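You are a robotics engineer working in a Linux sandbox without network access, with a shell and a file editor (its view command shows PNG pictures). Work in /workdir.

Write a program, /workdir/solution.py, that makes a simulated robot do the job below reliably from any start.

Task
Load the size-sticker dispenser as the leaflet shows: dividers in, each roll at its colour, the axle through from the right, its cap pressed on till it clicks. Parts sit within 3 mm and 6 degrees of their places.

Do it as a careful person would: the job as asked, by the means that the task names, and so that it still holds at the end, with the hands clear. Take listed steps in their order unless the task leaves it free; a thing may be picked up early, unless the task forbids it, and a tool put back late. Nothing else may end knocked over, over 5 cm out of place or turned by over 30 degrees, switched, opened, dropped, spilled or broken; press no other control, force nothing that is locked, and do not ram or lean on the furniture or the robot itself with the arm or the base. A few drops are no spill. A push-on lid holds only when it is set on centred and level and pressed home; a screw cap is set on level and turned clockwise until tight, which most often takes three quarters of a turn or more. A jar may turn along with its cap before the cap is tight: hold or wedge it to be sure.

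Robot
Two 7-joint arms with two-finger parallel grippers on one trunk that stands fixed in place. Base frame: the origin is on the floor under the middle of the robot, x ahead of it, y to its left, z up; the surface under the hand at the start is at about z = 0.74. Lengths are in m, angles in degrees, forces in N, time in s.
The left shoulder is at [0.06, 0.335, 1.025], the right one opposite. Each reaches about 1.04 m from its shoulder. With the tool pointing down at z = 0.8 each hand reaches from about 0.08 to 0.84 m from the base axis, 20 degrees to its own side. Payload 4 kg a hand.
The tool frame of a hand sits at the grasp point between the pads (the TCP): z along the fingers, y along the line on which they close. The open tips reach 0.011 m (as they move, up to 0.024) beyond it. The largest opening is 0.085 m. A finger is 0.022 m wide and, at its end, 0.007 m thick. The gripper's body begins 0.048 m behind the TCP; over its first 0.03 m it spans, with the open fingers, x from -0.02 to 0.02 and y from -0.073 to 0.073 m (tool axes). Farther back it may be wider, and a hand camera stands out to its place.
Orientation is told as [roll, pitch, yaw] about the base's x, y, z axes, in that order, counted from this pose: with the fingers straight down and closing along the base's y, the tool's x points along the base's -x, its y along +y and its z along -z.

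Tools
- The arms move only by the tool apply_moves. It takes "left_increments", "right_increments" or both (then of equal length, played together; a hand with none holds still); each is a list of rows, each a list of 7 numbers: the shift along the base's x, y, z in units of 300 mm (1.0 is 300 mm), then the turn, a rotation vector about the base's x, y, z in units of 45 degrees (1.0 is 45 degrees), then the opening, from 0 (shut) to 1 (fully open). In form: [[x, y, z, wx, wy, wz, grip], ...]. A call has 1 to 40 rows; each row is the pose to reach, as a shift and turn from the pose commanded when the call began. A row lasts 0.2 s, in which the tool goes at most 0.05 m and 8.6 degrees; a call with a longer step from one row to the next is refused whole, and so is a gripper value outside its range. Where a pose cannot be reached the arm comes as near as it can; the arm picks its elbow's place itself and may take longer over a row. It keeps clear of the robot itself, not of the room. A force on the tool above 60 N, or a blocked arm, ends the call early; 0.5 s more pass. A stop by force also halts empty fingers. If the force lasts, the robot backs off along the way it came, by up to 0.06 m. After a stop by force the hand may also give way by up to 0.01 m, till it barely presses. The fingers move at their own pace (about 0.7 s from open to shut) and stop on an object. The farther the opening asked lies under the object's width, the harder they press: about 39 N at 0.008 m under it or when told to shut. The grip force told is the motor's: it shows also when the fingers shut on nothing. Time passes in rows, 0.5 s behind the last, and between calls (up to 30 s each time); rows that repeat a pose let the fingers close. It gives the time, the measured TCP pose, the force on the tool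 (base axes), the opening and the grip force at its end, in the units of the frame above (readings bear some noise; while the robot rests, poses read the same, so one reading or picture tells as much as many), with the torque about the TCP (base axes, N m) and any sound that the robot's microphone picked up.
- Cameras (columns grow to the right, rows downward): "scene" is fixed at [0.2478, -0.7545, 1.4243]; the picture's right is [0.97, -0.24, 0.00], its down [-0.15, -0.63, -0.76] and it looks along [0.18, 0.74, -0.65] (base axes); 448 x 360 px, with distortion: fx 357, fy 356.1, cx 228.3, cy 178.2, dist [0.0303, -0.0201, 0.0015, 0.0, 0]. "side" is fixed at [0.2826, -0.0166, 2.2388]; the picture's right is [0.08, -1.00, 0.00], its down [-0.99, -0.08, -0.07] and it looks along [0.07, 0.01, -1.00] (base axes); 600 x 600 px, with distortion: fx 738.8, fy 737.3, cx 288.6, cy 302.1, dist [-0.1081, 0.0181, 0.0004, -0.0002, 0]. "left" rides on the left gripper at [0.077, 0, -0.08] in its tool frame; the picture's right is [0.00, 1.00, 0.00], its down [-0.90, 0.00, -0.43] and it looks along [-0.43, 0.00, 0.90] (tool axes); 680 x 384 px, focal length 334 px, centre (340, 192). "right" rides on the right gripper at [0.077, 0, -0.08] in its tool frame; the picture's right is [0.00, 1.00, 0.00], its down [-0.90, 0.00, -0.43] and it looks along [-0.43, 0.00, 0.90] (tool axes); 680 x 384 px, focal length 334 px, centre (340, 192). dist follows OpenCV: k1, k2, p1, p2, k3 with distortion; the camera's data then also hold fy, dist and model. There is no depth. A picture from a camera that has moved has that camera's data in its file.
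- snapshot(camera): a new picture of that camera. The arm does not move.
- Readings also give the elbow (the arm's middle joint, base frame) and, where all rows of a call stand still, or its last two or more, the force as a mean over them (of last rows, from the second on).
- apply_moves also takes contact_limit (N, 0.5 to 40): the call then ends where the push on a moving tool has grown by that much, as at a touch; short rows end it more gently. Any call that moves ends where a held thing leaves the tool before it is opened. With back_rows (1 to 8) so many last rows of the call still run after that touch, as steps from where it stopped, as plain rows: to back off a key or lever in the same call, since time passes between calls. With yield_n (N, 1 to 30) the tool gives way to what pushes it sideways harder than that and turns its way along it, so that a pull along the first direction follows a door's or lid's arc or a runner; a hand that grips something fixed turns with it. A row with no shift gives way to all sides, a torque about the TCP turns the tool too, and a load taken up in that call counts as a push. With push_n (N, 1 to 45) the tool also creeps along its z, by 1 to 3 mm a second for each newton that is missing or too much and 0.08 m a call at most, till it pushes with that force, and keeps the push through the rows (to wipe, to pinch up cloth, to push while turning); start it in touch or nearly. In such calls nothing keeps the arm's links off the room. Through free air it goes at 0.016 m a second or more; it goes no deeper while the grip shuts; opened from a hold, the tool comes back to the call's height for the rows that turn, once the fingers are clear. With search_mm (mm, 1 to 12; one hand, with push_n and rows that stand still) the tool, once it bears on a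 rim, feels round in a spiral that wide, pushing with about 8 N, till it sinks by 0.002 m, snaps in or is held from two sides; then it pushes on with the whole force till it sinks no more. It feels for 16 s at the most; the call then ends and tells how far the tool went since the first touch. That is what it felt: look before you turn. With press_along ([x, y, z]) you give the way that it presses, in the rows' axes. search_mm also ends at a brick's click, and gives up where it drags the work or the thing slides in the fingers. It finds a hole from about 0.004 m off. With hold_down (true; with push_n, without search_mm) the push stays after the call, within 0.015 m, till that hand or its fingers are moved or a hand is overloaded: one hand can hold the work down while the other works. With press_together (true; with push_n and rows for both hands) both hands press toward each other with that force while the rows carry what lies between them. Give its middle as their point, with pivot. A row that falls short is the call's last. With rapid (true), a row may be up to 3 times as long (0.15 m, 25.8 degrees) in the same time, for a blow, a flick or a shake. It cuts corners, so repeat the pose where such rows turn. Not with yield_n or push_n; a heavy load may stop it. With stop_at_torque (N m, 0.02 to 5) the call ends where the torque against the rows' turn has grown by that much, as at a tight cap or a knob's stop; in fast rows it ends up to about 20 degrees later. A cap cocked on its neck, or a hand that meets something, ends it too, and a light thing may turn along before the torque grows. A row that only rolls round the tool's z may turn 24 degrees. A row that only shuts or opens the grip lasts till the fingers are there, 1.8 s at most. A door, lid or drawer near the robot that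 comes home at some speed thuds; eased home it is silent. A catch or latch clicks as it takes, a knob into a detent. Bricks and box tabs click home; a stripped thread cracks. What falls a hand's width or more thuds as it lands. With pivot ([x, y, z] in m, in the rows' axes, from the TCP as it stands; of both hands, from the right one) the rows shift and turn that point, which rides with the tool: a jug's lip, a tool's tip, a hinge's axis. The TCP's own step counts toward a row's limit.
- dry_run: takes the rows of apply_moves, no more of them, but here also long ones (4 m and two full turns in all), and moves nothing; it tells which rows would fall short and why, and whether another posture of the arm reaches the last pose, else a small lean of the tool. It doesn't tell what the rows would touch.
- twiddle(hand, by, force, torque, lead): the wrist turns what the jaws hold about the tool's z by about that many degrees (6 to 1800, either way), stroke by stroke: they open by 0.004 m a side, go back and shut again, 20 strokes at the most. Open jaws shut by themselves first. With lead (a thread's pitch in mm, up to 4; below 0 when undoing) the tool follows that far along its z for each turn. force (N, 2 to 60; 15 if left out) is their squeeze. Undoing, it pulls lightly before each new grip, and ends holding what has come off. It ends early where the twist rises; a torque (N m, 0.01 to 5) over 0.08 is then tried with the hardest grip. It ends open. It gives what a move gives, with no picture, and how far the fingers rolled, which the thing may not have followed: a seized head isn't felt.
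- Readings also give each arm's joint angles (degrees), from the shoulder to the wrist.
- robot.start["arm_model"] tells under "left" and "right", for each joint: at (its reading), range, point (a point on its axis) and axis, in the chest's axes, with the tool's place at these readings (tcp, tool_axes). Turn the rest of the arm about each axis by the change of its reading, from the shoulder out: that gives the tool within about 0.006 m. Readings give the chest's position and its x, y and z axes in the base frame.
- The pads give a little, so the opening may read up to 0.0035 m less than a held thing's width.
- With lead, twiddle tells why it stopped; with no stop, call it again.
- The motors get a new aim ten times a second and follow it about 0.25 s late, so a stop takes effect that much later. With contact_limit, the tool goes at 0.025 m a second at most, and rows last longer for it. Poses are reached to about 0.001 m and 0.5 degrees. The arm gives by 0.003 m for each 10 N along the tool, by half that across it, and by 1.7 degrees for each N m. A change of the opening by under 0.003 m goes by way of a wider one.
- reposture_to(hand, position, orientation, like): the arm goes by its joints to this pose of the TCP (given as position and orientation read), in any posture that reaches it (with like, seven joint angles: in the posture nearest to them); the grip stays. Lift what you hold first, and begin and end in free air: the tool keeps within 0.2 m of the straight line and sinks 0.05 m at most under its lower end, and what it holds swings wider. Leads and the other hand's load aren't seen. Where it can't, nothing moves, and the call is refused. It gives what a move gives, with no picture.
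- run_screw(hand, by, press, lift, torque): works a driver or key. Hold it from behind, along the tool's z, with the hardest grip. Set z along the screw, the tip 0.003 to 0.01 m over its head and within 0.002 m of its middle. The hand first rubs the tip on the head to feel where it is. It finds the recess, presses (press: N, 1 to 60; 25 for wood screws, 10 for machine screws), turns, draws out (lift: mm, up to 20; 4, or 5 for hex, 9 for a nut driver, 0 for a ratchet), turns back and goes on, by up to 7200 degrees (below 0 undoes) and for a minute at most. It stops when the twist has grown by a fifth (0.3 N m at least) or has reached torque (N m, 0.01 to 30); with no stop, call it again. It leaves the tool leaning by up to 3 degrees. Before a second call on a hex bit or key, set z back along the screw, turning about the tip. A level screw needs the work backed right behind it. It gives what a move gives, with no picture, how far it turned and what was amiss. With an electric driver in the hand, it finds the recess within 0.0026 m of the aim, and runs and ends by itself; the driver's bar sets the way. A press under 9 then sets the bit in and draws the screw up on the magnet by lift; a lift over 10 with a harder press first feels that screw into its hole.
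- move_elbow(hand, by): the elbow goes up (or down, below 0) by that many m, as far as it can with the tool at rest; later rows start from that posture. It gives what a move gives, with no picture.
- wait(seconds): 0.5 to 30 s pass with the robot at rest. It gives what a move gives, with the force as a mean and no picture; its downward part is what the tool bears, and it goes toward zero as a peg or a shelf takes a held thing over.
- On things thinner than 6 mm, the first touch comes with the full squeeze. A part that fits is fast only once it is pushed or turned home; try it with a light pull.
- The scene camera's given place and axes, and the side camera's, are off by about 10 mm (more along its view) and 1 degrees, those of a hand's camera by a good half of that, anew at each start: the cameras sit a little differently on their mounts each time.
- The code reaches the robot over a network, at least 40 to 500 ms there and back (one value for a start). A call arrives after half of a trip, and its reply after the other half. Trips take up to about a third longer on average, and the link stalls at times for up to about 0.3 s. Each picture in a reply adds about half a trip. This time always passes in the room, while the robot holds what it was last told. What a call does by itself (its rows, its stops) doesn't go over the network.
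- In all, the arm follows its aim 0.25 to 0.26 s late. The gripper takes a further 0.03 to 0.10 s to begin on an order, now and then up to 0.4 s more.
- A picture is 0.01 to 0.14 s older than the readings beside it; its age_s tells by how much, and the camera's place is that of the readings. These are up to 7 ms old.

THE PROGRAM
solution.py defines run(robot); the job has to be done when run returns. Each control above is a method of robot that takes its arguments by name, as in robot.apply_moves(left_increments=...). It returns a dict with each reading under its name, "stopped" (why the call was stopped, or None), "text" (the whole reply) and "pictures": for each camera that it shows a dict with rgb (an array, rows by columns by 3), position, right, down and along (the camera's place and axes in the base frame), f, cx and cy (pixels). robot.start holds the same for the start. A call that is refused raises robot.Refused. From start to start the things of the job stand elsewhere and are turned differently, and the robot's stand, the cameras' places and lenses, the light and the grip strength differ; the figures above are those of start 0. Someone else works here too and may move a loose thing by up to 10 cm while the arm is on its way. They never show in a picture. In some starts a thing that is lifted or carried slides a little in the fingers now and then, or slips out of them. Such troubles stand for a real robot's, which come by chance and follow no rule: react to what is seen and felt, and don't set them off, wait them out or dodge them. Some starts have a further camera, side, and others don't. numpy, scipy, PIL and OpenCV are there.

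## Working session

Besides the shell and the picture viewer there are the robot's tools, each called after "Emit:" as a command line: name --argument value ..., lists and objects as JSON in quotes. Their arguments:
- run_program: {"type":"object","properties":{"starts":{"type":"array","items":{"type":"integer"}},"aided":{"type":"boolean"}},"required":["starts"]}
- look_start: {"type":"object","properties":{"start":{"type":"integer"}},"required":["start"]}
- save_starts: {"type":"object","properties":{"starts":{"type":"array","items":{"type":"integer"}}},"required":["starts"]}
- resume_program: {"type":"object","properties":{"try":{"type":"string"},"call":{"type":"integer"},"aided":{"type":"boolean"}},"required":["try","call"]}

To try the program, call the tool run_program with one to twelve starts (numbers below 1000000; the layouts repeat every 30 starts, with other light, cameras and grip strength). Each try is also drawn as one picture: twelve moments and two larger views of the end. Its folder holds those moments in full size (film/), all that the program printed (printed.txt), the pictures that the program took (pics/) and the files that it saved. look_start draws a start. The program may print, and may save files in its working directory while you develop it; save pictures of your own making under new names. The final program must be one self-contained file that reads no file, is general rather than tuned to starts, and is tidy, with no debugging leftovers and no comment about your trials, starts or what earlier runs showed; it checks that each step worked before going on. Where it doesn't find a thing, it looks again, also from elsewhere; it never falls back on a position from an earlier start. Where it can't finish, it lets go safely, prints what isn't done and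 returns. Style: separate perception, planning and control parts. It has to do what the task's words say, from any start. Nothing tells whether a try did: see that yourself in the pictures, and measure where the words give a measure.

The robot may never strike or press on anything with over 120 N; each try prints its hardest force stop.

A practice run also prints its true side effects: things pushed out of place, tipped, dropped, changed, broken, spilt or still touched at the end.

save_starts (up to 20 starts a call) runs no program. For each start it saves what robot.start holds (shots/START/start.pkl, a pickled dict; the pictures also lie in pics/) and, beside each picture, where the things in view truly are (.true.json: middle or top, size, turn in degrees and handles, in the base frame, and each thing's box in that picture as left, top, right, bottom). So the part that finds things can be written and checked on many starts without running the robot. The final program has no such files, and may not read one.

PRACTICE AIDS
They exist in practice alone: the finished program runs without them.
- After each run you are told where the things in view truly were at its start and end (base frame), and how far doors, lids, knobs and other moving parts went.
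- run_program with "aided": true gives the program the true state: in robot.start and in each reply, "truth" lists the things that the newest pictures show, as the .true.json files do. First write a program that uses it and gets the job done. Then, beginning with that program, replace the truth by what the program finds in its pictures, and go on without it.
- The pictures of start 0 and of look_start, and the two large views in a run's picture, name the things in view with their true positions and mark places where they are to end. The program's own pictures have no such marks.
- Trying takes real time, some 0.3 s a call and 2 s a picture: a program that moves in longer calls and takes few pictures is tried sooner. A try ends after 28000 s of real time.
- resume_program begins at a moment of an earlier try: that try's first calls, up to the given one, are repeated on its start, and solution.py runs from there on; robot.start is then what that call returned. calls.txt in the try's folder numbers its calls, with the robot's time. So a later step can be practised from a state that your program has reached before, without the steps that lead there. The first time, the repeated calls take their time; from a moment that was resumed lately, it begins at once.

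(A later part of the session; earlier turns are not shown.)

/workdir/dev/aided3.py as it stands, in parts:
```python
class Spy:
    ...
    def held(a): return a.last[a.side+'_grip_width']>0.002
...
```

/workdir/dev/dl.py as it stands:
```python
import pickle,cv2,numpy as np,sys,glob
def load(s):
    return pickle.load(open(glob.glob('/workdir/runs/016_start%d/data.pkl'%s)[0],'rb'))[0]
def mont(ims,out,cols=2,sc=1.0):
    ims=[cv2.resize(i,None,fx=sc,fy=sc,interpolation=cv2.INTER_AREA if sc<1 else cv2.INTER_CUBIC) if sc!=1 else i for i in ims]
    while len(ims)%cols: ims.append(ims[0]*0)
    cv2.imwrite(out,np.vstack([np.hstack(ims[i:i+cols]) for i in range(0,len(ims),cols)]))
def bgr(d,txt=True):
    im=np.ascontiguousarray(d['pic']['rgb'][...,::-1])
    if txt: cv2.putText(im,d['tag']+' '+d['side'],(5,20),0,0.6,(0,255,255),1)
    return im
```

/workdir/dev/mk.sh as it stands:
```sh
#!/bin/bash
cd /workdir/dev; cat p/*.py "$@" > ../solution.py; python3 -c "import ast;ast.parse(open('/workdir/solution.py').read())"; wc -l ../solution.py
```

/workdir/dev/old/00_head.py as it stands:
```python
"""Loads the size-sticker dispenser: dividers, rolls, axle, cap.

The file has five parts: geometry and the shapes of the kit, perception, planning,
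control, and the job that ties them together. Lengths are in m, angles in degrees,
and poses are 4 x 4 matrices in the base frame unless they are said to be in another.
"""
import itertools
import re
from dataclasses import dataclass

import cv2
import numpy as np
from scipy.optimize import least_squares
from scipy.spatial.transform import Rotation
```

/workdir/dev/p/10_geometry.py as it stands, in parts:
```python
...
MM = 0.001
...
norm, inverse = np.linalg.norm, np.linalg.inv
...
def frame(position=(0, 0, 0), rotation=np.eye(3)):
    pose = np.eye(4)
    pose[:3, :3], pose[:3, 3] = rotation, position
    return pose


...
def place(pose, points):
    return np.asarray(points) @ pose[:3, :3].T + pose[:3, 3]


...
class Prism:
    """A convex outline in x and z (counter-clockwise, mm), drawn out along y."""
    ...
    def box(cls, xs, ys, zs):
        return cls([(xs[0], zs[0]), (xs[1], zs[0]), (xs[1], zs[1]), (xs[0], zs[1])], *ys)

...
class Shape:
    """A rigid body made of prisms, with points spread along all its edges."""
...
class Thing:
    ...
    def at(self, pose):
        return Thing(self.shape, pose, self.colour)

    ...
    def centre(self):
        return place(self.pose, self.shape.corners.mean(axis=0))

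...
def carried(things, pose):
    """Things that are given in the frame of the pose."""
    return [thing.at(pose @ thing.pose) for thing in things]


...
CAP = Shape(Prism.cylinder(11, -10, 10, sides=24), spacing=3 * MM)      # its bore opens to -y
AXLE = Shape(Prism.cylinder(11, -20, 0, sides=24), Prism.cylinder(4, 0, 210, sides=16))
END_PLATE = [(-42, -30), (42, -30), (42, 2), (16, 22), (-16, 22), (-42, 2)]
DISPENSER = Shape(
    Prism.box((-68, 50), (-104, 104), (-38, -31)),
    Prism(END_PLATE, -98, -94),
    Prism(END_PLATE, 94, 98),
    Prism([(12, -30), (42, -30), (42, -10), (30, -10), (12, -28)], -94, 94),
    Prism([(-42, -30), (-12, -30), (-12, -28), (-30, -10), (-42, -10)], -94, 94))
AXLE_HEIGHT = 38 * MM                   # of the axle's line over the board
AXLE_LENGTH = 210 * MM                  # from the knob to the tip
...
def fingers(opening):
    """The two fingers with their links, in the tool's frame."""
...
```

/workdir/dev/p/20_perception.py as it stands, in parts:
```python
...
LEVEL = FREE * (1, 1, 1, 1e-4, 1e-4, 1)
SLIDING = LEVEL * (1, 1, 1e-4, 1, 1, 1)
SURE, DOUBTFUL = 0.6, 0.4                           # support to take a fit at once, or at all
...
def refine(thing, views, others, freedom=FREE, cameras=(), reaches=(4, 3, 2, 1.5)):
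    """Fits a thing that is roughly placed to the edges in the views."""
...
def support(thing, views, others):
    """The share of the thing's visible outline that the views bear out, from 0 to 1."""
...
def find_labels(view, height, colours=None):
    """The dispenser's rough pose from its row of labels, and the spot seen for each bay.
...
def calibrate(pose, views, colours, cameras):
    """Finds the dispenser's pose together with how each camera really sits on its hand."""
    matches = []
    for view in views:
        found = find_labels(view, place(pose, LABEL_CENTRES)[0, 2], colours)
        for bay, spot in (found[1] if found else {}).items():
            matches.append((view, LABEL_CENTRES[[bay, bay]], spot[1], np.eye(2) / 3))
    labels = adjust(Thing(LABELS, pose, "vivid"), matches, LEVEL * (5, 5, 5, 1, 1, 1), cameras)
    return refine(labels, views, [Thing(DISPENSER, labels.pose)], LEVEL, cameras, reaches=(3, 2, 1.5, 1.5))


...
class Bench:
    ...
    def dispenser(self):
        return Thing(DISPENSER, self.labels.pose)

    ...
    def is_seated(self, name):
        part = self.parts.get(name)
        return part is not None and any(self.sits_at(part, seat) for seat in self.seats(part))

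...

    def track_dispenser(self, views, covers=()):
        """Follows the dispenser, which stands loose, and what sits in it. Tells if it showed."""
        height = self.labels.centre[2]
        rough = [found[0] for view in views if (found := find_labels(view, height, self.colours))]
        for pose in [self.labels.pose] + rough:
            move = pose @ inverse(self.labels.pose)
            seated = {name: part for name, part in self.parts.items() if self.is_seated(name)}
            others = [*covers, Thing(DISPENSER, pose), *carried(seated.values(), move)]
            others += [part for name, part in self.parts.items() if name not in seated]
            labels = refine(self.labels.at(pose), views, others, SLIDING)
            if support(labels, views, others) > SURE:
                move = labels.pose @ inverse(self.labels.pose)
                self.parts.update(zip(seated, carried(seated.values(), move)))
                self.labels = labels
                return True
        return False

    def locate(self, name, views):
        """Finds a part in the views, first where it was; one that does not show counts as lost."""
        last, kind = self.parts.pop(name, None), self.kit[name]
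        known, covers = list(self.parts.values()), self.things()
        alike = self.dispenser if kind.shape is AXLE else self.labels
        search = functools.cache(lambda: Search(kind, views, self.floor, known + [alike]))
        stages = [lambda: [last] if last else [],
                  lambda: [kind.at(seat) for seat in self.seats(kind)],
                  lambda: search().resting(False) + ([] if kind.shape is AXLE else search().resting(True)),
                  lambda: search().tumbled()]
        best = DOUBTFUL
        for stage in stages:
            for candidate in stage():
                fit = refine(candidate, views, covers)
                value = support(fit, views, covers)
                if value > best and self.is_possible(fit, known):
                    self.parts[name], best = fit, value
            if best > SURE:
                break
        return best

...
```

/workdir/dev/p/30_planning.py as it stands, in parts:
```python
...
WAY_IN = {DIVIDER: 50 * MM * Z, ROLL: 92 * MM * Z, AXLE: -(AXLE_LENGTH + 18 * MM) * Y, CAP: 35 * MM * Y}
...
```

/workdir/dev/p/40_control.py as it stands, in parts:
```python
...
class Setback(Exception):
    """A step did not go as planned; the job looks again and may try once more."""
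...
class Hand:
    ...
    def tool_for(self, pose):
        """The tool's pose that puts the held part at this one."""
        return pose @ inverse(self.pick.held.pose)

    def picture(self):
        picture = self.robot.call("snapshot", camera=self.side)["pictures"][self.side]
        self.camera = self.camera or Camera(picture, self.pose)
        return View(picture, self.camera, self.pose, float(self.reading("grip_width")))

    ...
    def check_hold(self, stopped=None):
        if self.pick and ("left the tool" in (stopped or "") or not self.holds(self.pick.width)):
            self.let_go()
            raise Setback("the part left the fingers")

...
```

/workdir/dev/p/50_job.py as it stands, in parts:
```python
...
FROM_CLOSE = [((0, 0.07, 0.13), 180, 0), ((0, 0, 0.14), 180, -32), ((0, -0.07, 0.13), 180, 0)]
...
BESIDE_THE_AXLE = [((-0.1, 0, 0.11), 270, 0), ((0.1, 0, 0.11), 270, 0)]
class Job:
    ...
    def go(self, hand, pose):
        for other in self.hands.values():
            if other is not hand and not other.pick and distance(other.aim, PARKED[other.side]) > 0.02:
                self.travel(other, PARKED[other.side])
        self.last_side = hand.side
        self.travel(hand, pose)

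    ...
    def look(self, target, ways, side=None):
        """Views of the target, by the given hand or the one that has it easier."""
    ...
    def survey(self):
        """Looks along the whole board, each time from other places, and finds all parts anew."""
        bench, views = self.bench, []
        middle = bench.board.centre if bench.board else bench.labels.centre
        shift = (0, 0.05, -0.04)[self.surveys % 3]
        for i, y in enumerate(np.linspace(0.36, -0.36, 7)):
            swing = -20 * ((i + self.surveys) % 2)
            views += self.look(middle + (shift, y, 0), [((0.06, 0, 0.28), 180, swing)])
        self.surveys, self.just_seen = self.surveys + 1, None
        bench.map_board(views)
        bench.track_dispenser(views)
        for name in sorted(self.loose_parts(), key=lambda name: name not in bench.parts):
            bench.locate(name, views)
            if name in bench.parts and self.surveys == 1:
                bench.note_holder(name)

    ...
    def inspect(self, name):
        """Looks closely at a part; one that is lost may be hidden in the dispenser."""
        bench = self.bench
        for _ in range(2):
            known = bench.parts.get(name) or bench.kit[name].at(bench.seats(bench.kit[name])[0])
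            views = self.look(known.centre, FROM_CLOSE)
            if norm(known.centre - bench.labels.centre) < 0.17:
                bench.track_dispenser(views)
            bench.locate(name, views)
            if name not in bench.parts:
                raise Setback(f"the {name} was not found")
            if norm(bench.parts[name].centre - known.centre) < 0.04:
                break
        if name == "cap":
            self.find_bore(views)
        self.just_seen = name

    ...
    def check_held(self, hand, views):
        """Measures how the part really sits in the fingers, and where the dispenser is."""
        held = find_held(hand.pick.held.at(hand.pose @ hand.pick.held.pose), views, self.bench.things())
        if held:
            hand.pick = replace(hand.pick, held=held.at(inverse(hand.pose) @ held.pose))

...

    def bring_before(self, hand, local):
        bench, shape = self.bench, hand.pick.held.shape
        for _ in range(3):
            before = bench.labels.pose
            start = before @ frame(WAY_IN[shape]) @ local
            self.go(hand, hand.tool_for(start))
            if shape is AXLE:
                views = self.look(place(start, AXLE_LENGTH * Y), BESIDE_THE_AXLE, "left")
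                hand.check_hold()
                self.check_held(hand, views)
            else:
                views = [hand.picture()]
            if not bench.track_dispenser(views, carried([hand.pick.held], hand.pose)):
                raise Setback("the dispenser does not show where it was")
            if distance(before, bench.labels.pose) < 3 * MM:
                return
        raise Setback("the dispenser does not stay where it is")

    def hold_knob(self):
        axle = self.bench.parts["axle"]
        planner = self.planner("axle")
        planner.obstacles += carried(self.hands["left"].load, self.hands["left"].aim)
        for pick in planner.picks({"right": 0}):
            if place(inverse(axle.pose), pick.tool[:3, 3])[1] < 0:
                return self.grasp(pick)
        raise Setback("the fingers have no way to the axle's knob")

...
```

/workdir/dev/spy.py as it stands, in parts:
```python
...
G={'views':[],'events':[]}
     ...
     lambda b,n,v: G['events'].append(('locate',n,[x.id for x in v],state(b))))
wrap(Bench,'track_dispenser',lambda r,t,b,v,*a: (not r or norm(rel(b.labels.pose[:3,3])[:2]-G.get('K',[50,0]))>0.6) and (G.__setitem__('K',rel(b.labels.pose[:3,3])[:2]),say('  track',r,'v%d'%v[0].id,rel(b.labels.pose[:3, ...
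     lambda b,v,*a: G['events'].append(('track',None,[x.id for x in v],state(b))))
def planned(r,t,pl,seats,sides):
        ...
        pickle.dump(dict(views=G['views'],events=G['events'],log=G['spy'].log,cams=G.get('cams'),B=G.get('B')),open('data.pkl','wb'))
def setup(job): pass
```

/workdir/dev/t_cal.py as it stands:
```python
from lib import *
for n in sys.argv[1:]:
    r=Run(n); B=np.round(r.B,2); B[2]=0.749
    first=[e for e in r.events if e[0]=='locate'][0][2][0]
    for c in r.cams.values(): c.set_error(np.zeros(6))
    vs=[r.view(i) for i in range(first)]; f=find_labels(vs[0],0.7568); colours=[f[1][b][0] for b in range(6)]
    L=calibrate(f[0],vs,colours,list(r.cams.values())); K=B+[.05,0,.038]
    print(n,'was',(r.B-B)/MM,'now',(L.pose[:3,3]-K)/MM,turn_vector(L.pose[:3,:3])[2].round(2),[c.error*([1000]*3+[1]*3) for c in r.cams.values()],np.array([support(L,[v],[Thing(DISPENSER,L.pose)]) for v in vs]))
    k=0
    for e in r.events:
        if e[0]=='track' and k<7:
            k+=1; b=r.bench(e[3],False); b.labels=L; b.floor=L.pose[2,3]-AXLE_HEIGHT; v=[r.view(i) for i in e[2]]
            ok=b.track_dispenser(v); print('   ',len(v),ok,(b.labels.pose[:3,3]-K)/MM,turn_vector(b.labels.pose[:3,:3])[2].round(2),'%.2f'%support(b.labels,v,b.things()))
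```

```bash
cd /workdir/dev && python3 - <<'EOF'
p='p/10_geometry.py'; s=open(p).read()
s=s.replace('''DISPENSER = Shape(
    Prism.box((-68, 50), (-104, 104), (-38, -31)),
    Prism(END_PLATE, -98, -94),''','''WALLS = Shape(
    Prism(END_PLATE, -98, -94),''')
s=s.replace('''AXLE_HEIGHT = 38 * MM''','''DISPENSER = Shape(Prism.box((-68, 50), (-104, 104), (-38, -30)), *WALLS.prisms)
AXLE_HEIGHT = 38 * MM''')
open(p,'w').write(s)
p='p/20_perception.py'; s=open(p).read()
s=s.replace('[Thing(DISPENSER, labels.pose)], LEVEL','[Thing(WALLS, labels.pose)], LEVEL').replace('[*covers, Thing(DISPENSER, pose),','[*covers, Thing(WALLS, pose),')
open(p,'w').write(s)
p='p/50_job.py'; s=open(p).read()
s=s.replace("[Thing(DISPENSER, labels.pose)]","[Thing(WALLS, labels.pose)]")
open(p,'w').write(s)
EOF
sed -i 's/Thing(DISPENSER,L.pose)/Thing(WALLS,L.pose)/; s/support(b.labels,v,b.things())/support(b.labels,v,[Thing(WALLS,b.labels.pose)]+b.things()[1:])/' t_cal.py; python3 t_cal.py 020_start5 020_start60 020_start1
```

```text
020_start5 was [0.11 0.19 0.87] now [0.11 0.22 0.89] -0.07 [array([-0.47, -0.81, -7.22,  0.46,  0.39,  0.03]), array([ 1.34,  2.15, -4.01,  0.71, -0.1 ,  0.16])] [0.9  0.9  0.9  0.94 0.87 0.94 0.93 0.91 0.89 0.9  0.89 0.94 0.93]
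    7 True [0.16 0.71 0.89] -0.15 0.86
    1 True [-0.53 -0.08  0.89] -0.56 0.81
    7 True [-0.25  0.62  0.89] -0.21 0.94
    3 True [0.09 0.64 0.89] -0.01 0.95
    1 True [-0.12 -0.18  0.89] -0.32 0.81
    7 True [-0.17  1.14  0.89] 0.04 0.94
    3 True [-0.    0.34  0.89] 0.02 0.97
020_start60 was [-0.05 -0.03  0.76] now [-0.04 -0.04  0.71] 0.04 [array([-1.68,  8.42, -2.07, -0.05,  0.24,  0.07]), array([-5.03,  4.48, -2.04,  0.45, -0.32,  0.27])] [0.85 0.9  0.9  0.94 0.85 0.93 0.93 0.91 0.9  0.94 0.86 0.93 0.93]
    7 True [-0.31 -0.55  0.71] -0.03 0.96
    1 True [-0.03 -0.09  0.71] -0.14 0.81
    7 True [-0.31 -0.51  0.71] -0.04 0.88
    3 True [ 0.12 -0.29  0.71] -0.05 0.96
    1 True [0.37 0.4  0.71] 0.13 0.80
    7 True [ 0.14 -0.51  0.71] -0.05 0.96
    3 True [-0.04 -0.3   0.71] -0.08 0.96
020_start1 was [-0.03 -0.09  0.55] now [-0.02 -0.08  0.52] -0.02 [array([ 1.14, -0.8 , -2.15, -0.16,  0.04, -1.09]), array([-5.45,  0.36,  4.54,  0.24, -0.61, -0.2 ])] [0.94 0.9  0.9  0.94 0.82 0.93 0.94 0.91 0.94 0.94 0.81 0.93 0.9 ]
    7 True [ 0.1  -0.15  0.52] -0.17 0.95
    1 True [ 0.05 -0.24  0.52] -0.07 0.80
    7 True [-0.45 -0.17  0.52] -0.23 0.94
    3 True [ 0.14 -0.19  0.52] -0.07 0.96
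    1 True [ 0.25 -0.14  0.52] -0.13 0.80
    7 True [-0.29 -0.01  0.52] -0.06 0.95
    3 True [-0.13 -0.08  0.52] 0.01 0.95
```

```bash
cd /workdir/dev && python3 - <<'EOF'
p='p/20_perception.py'; s=open(p).read()
a=s.index('    def track_dispenser'); b=s.index('    def locate(')
s=s[:a]+'''    def track_dispenser(self, views, slack, covers=()):
        """Follows the loose dispenser and what sits in it, if it has moved by more than slack.

        Tells whether it showed at all.
        """
        seated = {name: part for name, part in self.parts.items() if self.is_seated(name)}
        covers = [*covers, *(part for name, part in self.parts.items() if name not in seated)]
        rough = [found[0] for view in views if (found := find_labels(view, self.labels.centre[2], self.colours))]
        for pose in [self.labels.pose] + rough:
            others = covers + [Thing(WALLS, pose)] + carried(seated.values(), pose @ inverse(self.labels.pose))
            labels = refine(self.labels.at(pose), views, others, SLIDING)
            if support(labels, views, others) > SURE:
                if abs(labels.bounds - self.labels.bounds).max() > slack:
                    self.parts.update(zip(seated, carried(seated.values(), labels.pose @ inverse(self.labels.pose))))
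                    self.labels = labels
                return True
        return False

'''+s[b:]
open(p,'w').write(s)
p='p/50_job.py'; s=open(p).read()
s=s.replace('''        bench.track_dispenser(views)
        for name in sorted''','''        bench.track_dispenser(views, slack=2 * MM)
        for name in sorted''')
s=s.replace('''            if norm(known.centre - bench.labels.centre) < 0.17:
                bench.track_dispenser(views)
''','''            remote = norm(known.centre - bench.labels.centre) > 0.11
            bench.track_dispenser(views, slack=(2 if remote else 0.7) * MM)
''')
a=s.index('    def bring_before'); b=s.index('    def hold_knob')
s=s[:a]+'''    def bring_before(self, hand, local):
        """Carries the held part to where its way in begins, and makes sure of the dispenser."""
        bench, shape = self.bench, hand.pick.held.shape
        for _ in range(3):
            labels = bench.labels
            start = labels.pose @ frame(WAY_IN[shape]) @ local
            self.go(hand, hand.tool_for(start))
            if shape is CAP:
                return
            views = self.look(labels.centre, FROM_CLOSE[:1], "left") if shape is AXLE else [hand.picture()]
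            if not bench.track_dispenser(views, 2 * MM, carried([hand.pick.held], hand.pose)):
                raise Setback("the dispenser does not show where it was")
            if bench.labels is labels:
                if shape is AXLE:
                    self.check_held(hand, self.look(place(start, AXLE_LENGTH * Y), BESIDE_THE_AXLE, "left"))
                return
        raise Setback("the dispenser does not stay where it is")

'''+s[b:]
s=s.replace('''        """Measures how the part really sits in the fingers, and where the dispenser is."""
''','''        """Measures how the part really sits in the fingers."""
        hand.check_hold()
''')
open(p,'w').write(s)
s=open('spy.py').read()
s=s.replace("lambda r,t,b,v,*a: (not r","lambda r,t,b,v,*a,**k: (not r").replace("lambda b,v,*a: G['events']","lambda b,v,*a,**k: G['events']")
s=s.replace("def setup(job): pass","MOST_SETBACKS=4\ndef setup(job): pass")
open('spy.py','w').write(s)
EOF
./mk.sh spy.py
```

```text
1705 ../solution.py
```

Emit:
run_program --starts '[5,60,1,36]' --aided true

```text
start 5: the program ran to its end; ended at 596 s after 265 calls; force stops 0; side effects: none; picture: runs/021_start5/film.png
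truly, at the start (base frame, m): red sticker roll middle [0.54, 0.11, 0.777], turned 0.0 degrees; yellow sticker roll middle [0.54, -0.5, 0.777], turned 0.0 degrees; green sticker roll middle [0.54, -0.36, 0.777], turned 0.0 degrees; blue sticker roll middle [0.54, 0.18, 0.777], turned 0.0 degrees; purple sticker roll middle [0.54, -0.43, 0.777], turned 0.0 degrees; orange sticker roll middle [0.54, 0.04, 0.777], turned 0.0 degrees; divider middle [0.38, 0.2, 0.788], turned -90.0 degrees; divider middle [0.38, 0.16, 0.788], turned -90.0 degrees; divider middle [0.38, 0.12, 0.788], turned -90.0 degrees; divider middle [0.38, 0.08, 0.788], turned -90.0 degrees; divider middle [0.38, 0.04, 0.788], turned -90.0 degrees; axle middle [0.379, -0.415, 0.767], turned -180.0 degrees; end cap middle [0.341, -0.1, 0.76], turned 0.0 degrees; sticker dispenser middle [0.481, -0.16, 0.779], turned -90.0 degrees; sticker kit board middle [0.44, -0.16, 0.755], turned -90.0 degrees; dispenser leaflet middle [0.76, -0.086, 0.873], turned -86.0 degrees
truly, at the end (base frame, m): red sticker roll middle [0.54, 0.11, 0.777], turned 0.0 degrees; yellow sticker roll middle [0.54, -0.5, 0.777], turned 0.0 degrees; green sticker roll middle [0.54, -0.36, 0.777], turned 0.0 degrees; blue sticker roll middle [0.54, 0.18, 0.777], turned 0.0 degrees; purple sticker roll middle [0.54, -0.43, 0.777], turned 0.0 degrees; orange sticker roll middle [0.54, 0.04, 0.777], turned 0.0 degrees; divider middle [0.356, -0.165, 0.788], turned -60.0 degrees; divider middle [0.49, -0.128, 0.796], turned -90.0 degrees; divider middle [0.49, -0.16, 0.796], turned -90.0 degrees; divider middle [0.49, -0.192, 0.796], turned -90.0 degrees; divider middle [0.49, -0.224, 0.796], turned -90.0 degrees; axle middle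 [0.379, -0.415, 0.767], turned -180.0 degrees; end cap middle [0.341, -0.1, 0.76], turned 0.0 degrees; red heater lead middle [0.59, 0.42, 0.743]; white probe lead middle [0.59, 0.52, 0.743]; red heater lead middle [0.59, 0.62, 0.743]
Setback: the dispenser does not show where it was.
Setback: the dispenser does not show where it was.
Setback: the dispenser does not show where it was.
Setback: the dispenser does not show where it was.
Not in place: divider 5, red roll, yellow roll, green roll, blue roll, purple roll, orange roll, axle, cap.

start 60: the program ran to its end; ended at 515 s after 228 calls; force stops 0; side effects: st divider0 is still touched; picture: runs/021_start60/film.png
truly, at the start (base frame, m): red sticker roll middle [0.49, 0.21, 0.777], turned 0.0 degrees; yellow sticker roll middle [0.49, -0.4, 0.777], turned 0.0 degrees; green sticker roll middle [0.49, -0.26, 0.777], turned 0.0 degrees; blue sticker roll middle [0.49, 0.28, 0.777], turned 0.0 degrees; purple sticker roll middle [0.49, -0.33, 0.777], turned 0.0 degrees; orange sticker roll middle [0.49, 0.14, 0.777], turned 0.0 degrees; divider middle [0.33, 0.3, 0.788], turned -90.0 degrees; divider middle [0.33, 0.26, 0.788], turned -90.0 degrees; divider middle [0.33, 0.22, 0.788], turned -90.0 degrees; divider middle [0.33, 0.18, 0.788], turned -90.0 degrees; divider middle [0.33, 0.14, 0.788], turned -90.0 degrees; axle middle [0.329, -0.315, 0.767], turned 180.0 degrees; end cap middle [0.291, 0.0, 0.76], turned 0.0 degrees; sticker dispenser middle [0.431, -0.06, 0.779], turned -90.0 degrees; sticker kit board middle [0.39, -0.06, 0.755], turned -90.0 degrees; red heater lead middle [0.54, 0.52, 0.743]
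truly, at the end (base frame, m): red sticker roll middle [0.49, 0.21, 0.777], turned 0.0 degrees; yellow sticker roll middle [0.49, -0.4, 0.777], turned 0.0 degrees; green sticker roll middle [0.49, -0.26, 0.777], turned 0.0 degrees; blue sticker roll middle [0.49, 0.28, 0.777], turned 0.0 degrees; purple sticker roll middle [0.49, -0.33, 0.777], turned 0.0 degrees; orange sticker roll middle [0.49, 0.14, 0.777], turned 0.0 degrees; divider middle [0.345, 0.471, 1.038], turned 0.0 degrees; divider middle [0.44, -0.028, 0.796], turned -90.0 degrees; divider middle [0.44, -0.06, 0.796], turned -90.0 degrees; divider middle [0.44, -0.092, 0.796], turned -90.0 degrees; divider middle [0.441, -0.124, 0.796], turned -90.0 degrees; axle middle [0.329, -0.315, 0.767], turned 180.0 degrees; end cap middle [0.291, 0.0, 0.76], turned 0.0 degrees; red heater lead middle [0.54, 0.52, 0.743]; white probe lead middle [0.54, 0.619, 0.743]; red heater plug middle [0.644, 0.496, 0.747], turned -90.0 degrees
Setback: the dispenser does not show where it was.
Setback: the dispenser does not show where it was.
Setback: the left arm did not get there: out of reach.
Setback: the left arm did not get there: out of reach.
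Setback: the left arm did not get there: out of reach.
Not in place: divider 5, red roll, yellow roll, green roll, blue roll, purple roll, orange roll, axle, cap.

start 1: the program ran to its end; ended at 549 s after 264 calls; force stops 0; side effects: none; picture: runs/021_start1/film.png
truly, at the start (base frame, m): red sticker roll middle [0.59, 0.01, 0.777], turned 0.0 degrees; yellow sticker roll middle [0.59, -0.6, 0.777], turned 0.0 degrees; green sticker roll middle [0.59, -0.46, 0.777], turned 0.0 degrees; blue sticker roll middle [0.59, 0.08, 0.777], turned 0.0 degrees; purple sticker roll middle [0.59, -0.53, 0.777], turned 0.0 degrees; orange sticker roll middle [0.59, -0.06, 0.777], turned 0.0 degrees; divider middle [0.43, 0.1, 0.788], turned -90.0 degrees; divider middle [0.43, 0.06, 0.788], turned -90.0 degrees; divider middle [0.43, 0.02, 0.788], turned -90.0 degrees; divider middle [0.43, -0.02, 0.788], turned -90.0 degrees; divider middle [0.43, -0.06, 0.788], turned -90.0 degrees; axle middle [0.429, -0.515, 0.767], turned 180.0 degrees; end cap middle [0.391, -0.2, 0.76], turned 0.0 degrees; red heater lead middle [0.64, 0.32, 0.743]; sticker kit board middle [0.49, -0.26, 0.755], turned -90.0 degrees; sticker dispenser middle [0.531, -0.26, 0.779], turned -90.0 degrees
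truly, at the end (base frame, m): red sticker roll middle [0.59, 0.01, 0.777], turned 0.0 degrees; yellow sticker roll middle [0.59, -0.6, 0.777], turned 0.0 degrees; green sticker roll middle [0.59, -0.46, 0.777], turned 0.0 degrees; blue sticker roll middle [0.59, 0.08, 0.777], turned 0.0 degrees; purple sticker roll middle [0.59, -0.53, 0.777], turned 0.0 degrees; orange sticker roll middle [0.59, -0.06, 0.777], turned 0.0 degrees; divider middle [0.404, -0.26, 0.788], turned -60.0 degrees; divider middle [0.541, -0.228, 0.796], turned -90.0 degrees; divider middle [0.54, -0.26, 0.796], turned -90.0 degrees; divider middle [0.54, -0.292, 0.796], turned -90.0 degrees; divider middle [0.54, -0.324, 0.796], turned -90.0 degrees; axle middle [0.429, -0.515, 0.767], turned 180.0 degrees; end cap middle [0.391, -0.2, 0.76], turned 0.0 degrees; red heater lead middle [0.64, 0.52, 0.743]; white probe lead middle [0.64, 0.419, 0.743]
Setback: the dispenser does not show where it was.
Setback: the dispenser does not show where it was.
Setback: the dispenser does not show where it was.
Setback: the dispenser does not show where it was.
Not in place: divider 5, red roll, yellow roll, green roll, blue roll, purple roll, orange roll, axle, cap.

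start 36: the program ran to its end; ended at 959 s after 449 calls; force stops 0; side effects: none; picture: runs/021_start36/film.png
truly, at the start (base frame, m): red sticker roll middle [0.59, 0.16, 0.777], turned 0.0 degrees; yellow sticker roll middle [0.59, -0.45, 0.777], turned 0.0 degrees; green sticker roll middle [0.59, -0.31, 0.777], turned 0.0 degrees; blue sticker roll middle [0.59, 0.23, 0.777], turned 0.0 degrees; purple sticker roll middle [0.59, -0.38, 0.777], turned 0.0 degrees; orange sticker roll middle [0.59, 0.09, 0.777], turned 0.0 degrees; divider middle [0.43, 0.25, 0.788], turned -90.0 degrees; divider middle [0.43, 0.21, 0.788], turned -90.0 degrees; divider middle [0.43, 0.17, 0.788], turned -90.0 degrees; divider middle [0.43, 0.13, 0.788], turned -90.0 degrees; divider middle [0.43, 0.09, 0.788], turned -90.0 degrees; axle middle [0.429, -0.365, 0.767], turned 180.0 degrees; end cap middle [0.391, -0.05, 0.76], turned 0.0 degrees; sticker kit board middle [0.49, -0.11, 0.755], turned -90.0 degrees; sticker dispenser middle [0.531, -0.11, 0.779], turned -90.0 degrees; red heater lead middle [0.64, 0.47, 0.743]
truly, at the end (base frame, m): red sticker roll middle [0.54, -0.03, 0.788], turned -180.0 degrees; yellow sticker roll middle [0.54, -0.062, 0.788], turned -180.0 degrees; green sticker roll middle [0.54, -0.094, 0.788], turned 180.0 degrees; blue sticker roll middle [0.54, -0.128, 0.788], turned -180.0 degrees; purple sticker roll middle [0.54, -0.158, 0.788], turned -180.0 degrees; orange sticker roll middle [0.54, -0.19, 0.788], turned -180.0 degrees; divider middle [0.54, -0.046, 0.796], turned 90.0 degrees; divider middle [0.541, -0.078, 0.796], turned -90.0 degrees; divider middle [0.54, -0.11, 0.796], turned -90.0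 degrees; divider middle [0.541, -0.142, 0.796], turned -90.0 degrees; divider middle [0.541, -0.174, 0.796], turned -90.0 degrees; axle middle [0.535, -0.34, 0.757], turned 174.0 degrees; end cap middle [0.391, -0.05, 0.76], turned 0.0 degrees; red heater lead middle [0.64, 0.47, 0.743]
Setback: the dispenser does not show where it was.
Setback: the dispenser does not show where it was.
Setback: the part does not go all the way in.
Setback: the left arm did not get there: out of reach.
Not in place: axle, cap.
```

```bash
cd /workdir; ls dev dev/p runs | head -100; wc -l dev/p/*.py dev/spy.py dev/lib.py; cat dev/mk.sh
```

```text
dev:
aided1.py
aided2.py
aided3.py
anlog.py
ax1.py
ax2.py
ax3.py
ax4.py
base.py
cal1.py
cal2.py
col1.py
col2.py
collect.py
ctl.py
dl.py
g1.py
geo.py
lib.py
mk.sh
noise.py
old
p
spy.py
t.py
t2.py
t_cal.py
t_d.py
t_p.py
t_s.py
view.py

dev/p:
00_head.py
10_geometry.py
20_perception.py
30_planning.py
40_control.py
50_job.py

runs:
003_start5
004_start5
005_start5
006_start5
007_start5
008_start7
009_start5
010_start5
011_start5
012_start5
013_start5
014_start10
014_start31
014_start36
014_start42
014_start44
014_start60
015_start5
016_start104
016_start115
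016_start202
016_start309
016_start61
016_start66
016_start72
016_start90
017_start66
018_start12
018_start6
019_start6
020_start1
020_start5
020_start60
021_start1
021_start36
021_start5
021_start60
   16 dev/p/00_head.py
  274 dev/p/10_geometry.py
  493 dev/p/20_perception.py
  259 dev/p/30_planning.py
  286 dev/p/40_control.py
  303 dev/p/50_job.py
   74 dev/spy.py
   49 dev/lib.py
 1754 total
#!/bin/bash
cd /workdir/dev; cat p/*.py "$@" > ../solution.py; python3 -c "import ast;ast.parse(open('/workdir/solution.py').read())"; wc -l ../solution.py
```

```bash
cd /workdir; cat dev/p/00_head.py dev/p/10_geometry.py
```

```text
"""Loads the size-sticker dispenser: dividers, rolls, axle, cap.

The file goes from geometry and the shapes of the kit through perception, planning and
control to the job that ties them together. Lengths are in m and angles in degrees.
Poses are 4 x 4 matrices, in the base frame unless they are said to be in another.
"""
import functools
import itertools
import re
from dataclasses import dataclass, replace

import cv2
import numpy as np
from scipy.optimize import least_squares
from scipy.spatial.transform import Rotation

# ----------------------------------------------------------------------------------------
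# Geometry
# ----------------------------------------------------------------------------------------

MM = 0.001
X, Y, Z = np.eye(3)
TOOL_DOWN = np.diag([-1.0, 1.0, -1.0])
norm, inverse = np.linalg.norm, np.linalg.inv


def unit(vectors):
    vectors = np.asarray(vectors, float)
    return vectors / np.maximum(norm(vectors, axis=-1, keepdims=True), 1e-12)


def turn(vector):
    """Rotation matrix of a rotation vector in degrees."""
    return Rotation.from_rotvec(np.radians(vector)).as_matrix()


def turn_vector(rotation):
    return np.degrees(Rotation.from_matrix(rotation).as_rotvec())


def angle(a, b):
    return np.degrees(np.arccos(np.clip(unit(a) @ unit(b), -1, 1)))


def shortest_turn(a, b):
    """Rotation vector that takes direction a to direction b."""
    return unit(np.cross(a, b)) * angle(a, b)


def frame(position=(0, 0, 0), rotation=np.eye(3)):
    pose = np.eye(4)
    pose[:3, :3], pose[:3, 3] = rotation, position
    return pose


def shifted(pose, shift):
    return frame(pose[:3, 3] + shift, pose[:3, :3])


def swung(pose, vector, pivot):
    """The pose turned by a rotation vector about a point."""
    rotation = turn(vector)
    return frame(pivot + rotation @ (pose[:3, 3] - pivot), rotation @ pose[:3, :3])


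def place(pose, points):
    return np.asarray(points) @ pose[:3, :3].T + pose[:3, 3]


def distance(a, b):
    return norm(a[:3, 3] - b[:3, 3])


def turn_between(a, b):
    return norm(turn_vector(a[:3, :3] @ b[:3, :3].T))


def attitude(yaw, lean=(0, 0, 0)):
    """Axes of a tool that points down, is turned by yaw and then leaned."""
    return turn(lean) @ turn(yaw * Z) @ TOOL_DOWN


def yaw_and_lean(tool):
    lean = shortest_turn(-Z, tool[:3, 2])
    closing = turn(-lean) @ tool[:3, 1]
    return np.degrees(np.arctan2(-closing[0], closing[1])), lean


def upright(axis):
    """Axes with y along the given axis and z as near to up as can be."""
    y = unit(axis)
    x = unit(np.cross(y, Z)) if abs(y[2]) < 0.9999 else X
    return np.column_stack([x, y, np.cross(x, y)])


class Prism:
    """A convex outline in x and z (counter-clockwise, mm), drawn out along y."""

    def __init__(self, outline, y_from, y_to):
        outline = np.array(outline, float) * MM
        self.rings = [np.insert(outline, 1, y * MM, axis=1) for y in sorted((y_from, y_to))]
        self.corners = np.vstack(self.rings)
        self.middle = self.corners.mean(axis=0)
        sides = np.roll(self.rings[0], -1, axis=0) - self.rings[0]
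        self.directions = np.vstack([unit(sides), Y])
        self.normals = np.vstack([unit(np.cross(Y, sides)), -Y, Y])
        self.offsets = (self.corners @ self.normals.T).max(axis=0)

    @classmethod
    def cylinder(cls, radius, y_from, y_to, sides):
        around = np.arange(sides) * 2 * np.pi / sides
        return cls(radius * np.c_[np.cos(around), np.sin(around)], y_from, y_to)

    @classmethod
    def box(cls, xs, ys, zs):
        return cls([(xs[0], zs[0]), (xs[1], zs[0]), (xs[1], zs[1]), (xs[0], zs[1])], *ys)

    def edges(self):
        """Each edge as its two ends and the normals of the two faces that meet there."""
        count = len(self.rings[0])
        for i in range(count):
            yield self.rings[0][i], self.rings[1][i], self.normals[i], self.normals[(i - 1) % count]
            for ring, end in zip(self.rings, (-Y, Y)):
                yield ring[i], ring[(i + 1) % count], self.normals[i], end

    def heights(self, points):
        """How far the points lie outside each face."""
        return points @ self.normals.T - self.offsets


class Shape:
    """A rigid body made of prisms, with points spread along all its edges."""

    def __init__(self, *prisms, spacing=6 * MM, creased=False):
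        self.prisms, self.creased = prisms, creased
        self.corners = np.vstack([prism.corners for prism in prisms])
        rows = []
        for prism in prisms:
            for start, end, first, second in prism.edges():
                count = int(np.ceil(norm(end - start) / spacing - 0.1))
                for share in (np.arange(count) + 0.5) / max(count, 1):
                    rows.append((start + share * (end - start), (end - start) / count,
                                 first, second, prism.middle))
        self.points, self.spans, self.first_face, self.second_face, self.middles = (
            np.array(column) for column in zip(*rows))

    def faces_seen(self, eyes):
        """For each eye (in the shape's frame) and edge point, how many of its faces show."""
        return sum((eyes @ faces.T > (faces * self.points).sum(axis=1)).astype(np.int8)
                   for faces in (self.first_face, self.second_face))


@dataclass(frozen=True, eq=False)
class Thing:
    shape: Shape
    pose: np.ndarray
    colour: str = None

    def at(self, pose):
        return Thing(self.shape, pose, self.colour)

    @property
    def centre(self):
        return place(self.pose, self.shape.corners.mean(axis=0))

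    def corners(self):
        return [place(self.pose, prism.corners) for prism in self.shape.prisms]

    def bounds(self):
        """The lowest and the highest coordinates of each prism."""
        return np.array([(corners.min(axis=0), corners.max(axis=0)) for corners in self.corners])

    @property
    def bottom(self):
        return self.bounds[:, 0, 2].min()


def carried(things, pose):
    """Things that are given in the frame of the pose."""
    return [thing.at(pose @ thing.pose) for thing in things]


def gap(some, others, enough=30 * MM):
    """The least gap between two groups of things, up to enough; below 0 where they overlap."""
    least = enough
    for a, b in itertools.product(some, others):
        apart = np.maximum(a.bounds[:, None, 0] - b.bounds[:, 1], b.bounds[:, 0] - a.bounds[:, None, 1])
        for i, j in np.argwhere(apart.max(axis=2) < least):
            first, second = a.shape.prisms[i], b.shape.prisms[j]
            to_a, to_b = a.pose[:3, :3].T, b.pose[:3, :3].T
            across = np.cross((first.directions @ to_a)[:, None], second.directions @ to_b)
            axes = np.vstack([first.normals @ to_a, second.normals @ to_b,
                              unit(across[norm(across, axis=2) > 0.01])])
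            p, q = a.corners[i] @ axes.T, b.corners[j] @ axes.T
            least = min(least, max((p.min(axis=0) - q.max(axis=0)).max(),
                                   (q.min(axis=0) - p.max(axis=0)).max()))
    return least


def hidden(points, eye, things, margin=0.7 * MM):
    """Which points lie in or behind one of the things, seen from eye."""
    result = np.zeros(len(points), bool)
    for thing in things:
        to_local = inverse(thing.pose)
        for prism in thing.shape.prisms:
            start = prism.heights(place(to_local, eye)) - margin
            fall = start - prism.heights(place(to_local, points)) + margin + 1e-12
            enters = np.where(fall > 0, start / fall, 0).max(axis=1)
            result |= enters < np.where(fall < 0, start / fall, 1).min(axis=1)
    return result


# ----------------------------------------------------------------------------------------
# The kit and the robot
#
# Each part's frame has y along the axle's line and z up when the part is in its place.
# The dispenser's frame lies in the middle of that line, with the labels towards -x.
# ----------------------------------------------------------------------------------------

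DIVIDER = Shape(Prism([(-38, -30), (38, -30), (38, 14), (16, 48), (-16, 48), (-38, 14)], -2, 2),
                creased=True)
ROLL = Shape(Prism.cylinder(28, -12.5, 12.5, sides=32))
CAP = Shape(Prism.cylinder(11, -10, 10, sides=24), spacing=3 * MM)      # its bore opens to -y
AXLE = Shape(Prism.cylinder(11, -20, 0, sides=24), Prism.cylinder(4, 0, 210, sides=16))

END_PLATE = [(-42, -30), (42, -30), (42, 2), (16, 22), (-16, 22), (-42, 2)]
WALLS = Shape(
    Prism(END_PLATE, -98, -94),
    Prism(END_PLATE, 94, 98),
    Prism([(12, -30), (42, -30), (42, -10), (30, -10), (12, -28)], -94, 94),
    Prism([(-42, -30), (-12, -30), (-12, -28), (-30, -10), (-42, -10)], -94, 94))
DISPENSER = Shape(Prism.box((-68, 50), (-104, 104), (-38, -30)), *WALLS.prisms)
AXLE_HEIGHT = 38 * MM                   # of the axle's line over the board
AXLE_LENGTH = 210 * MM                  # from the knob to the tip
CAP_SEAT = 108.5 * MM                   # from the dispenser's middle to the pressed cap's
HALF_SPAN = 98 * MM                     # from the dispenser's middle to an end plate's outside
PITCH = 32 * MM
SLOTS = np.arange(-2, 3) * PITCH
BAYS = np.arange(2.5, -3, -1) * PITCH   # from the left, as the leaflet fills them
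LABELS = Shape(*(Prism.box((-65, -45), (y - 14, y + 14), (-30.21, -30.2)) for y in BAYS / MM),
               spacing=4 * MM)
LABEL_CENTRES = np.array([prism.middle for prism in LABELS.prisms])

# What holds each part at first, in a frame on the board below the part's.
HOLDERS = {
    DIVIDER: Shape(Prism.box((-25, 25), (-39, 39), (0, 20))),
    ROLL: Shape(*(Prism.box(xs, (-35, 35), (0, 7)) for xs in ((-22, -16), (16, 22)))),
    AXLE: Shape(*(Prism.box((-11, 11), ys, (0, 20)) for ys in ((22, 38), (162, 178)))),
    CAP: Shape(Prism.box((-12, 12), (-11, 11), (0, 3)))}

BOARD_THICKNESS = 9 * MM
TABLE_HEIGHT = 0.74
SLAB = Shape(Prism.box((0, 2000), (-2000, 2000), (-100, 0)), spacing=1)
LEAFLET_STAND = Shape(Prism([(0, 0), (250, 0), (250, 300)], -600, 600), spacing=1)

FULL_OPENING = 85 * MM
UPPER_ARM, FOREARM, WRIST_LENGTH = 0.4208, 0.3143, 0.3095
SHOULDERS = {"left": np.array([0.06, 0.335, 1.025]), "right": np.array([0.06, -0.335, 1.025])}


def finger_reach(opening):
    """How far the finger tips stand out beyond the TCP."""
    return np.sqrt(0.05715 ** 2 - (opening / 2 - 0.0055) ** 2) - 0.0330


@functools.cache
def fingers(opening):
    """The two fingers with their links, in the tool's frame."""
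    half, tip = opening / 2 / MM, finger_reach(opening) / MM
    sections = [(11, half, half + 7, tip - 6, tip),
                (11, half, half + 12, tip - 42, tip - 6),
                (14, half, half + 31, tip - 55, tip - 42),
                (19, 0, 63 + half / 4, -90, tip - 60)]
    return Shape(*(Prism.box((-width, width), (side * inner, side * outer), (back, front))
                   for width, inner, outer, back, front in sections for side in (-1, 1)),
                 spacing=3 * MM)


# The gripper's body, the hand's camera and the wrist, in the tool's frame.
HAND_BODY = Shape(*(Prism.box(*box) for box in [
    ((-20, 20), (-42, 42), (-100, -48)), ((-37, 37), (-37, 37), (-220, -100)),
    ((63, 97), (-16, 16), (-113, -83)), ((-55, -30), (-25, 25), (-119, -84)),
    ((35, 80), (-50, 50), (-167, -137)), ((-45, 45), (-45, 45), (-350, -220))]), spacing=10 * MM)


def hand_parts(opening):
    return [Thing(fingers(round(opening, 3)), np.eye(4)), Thing(HAND_BODY, np.eye(4))]
```

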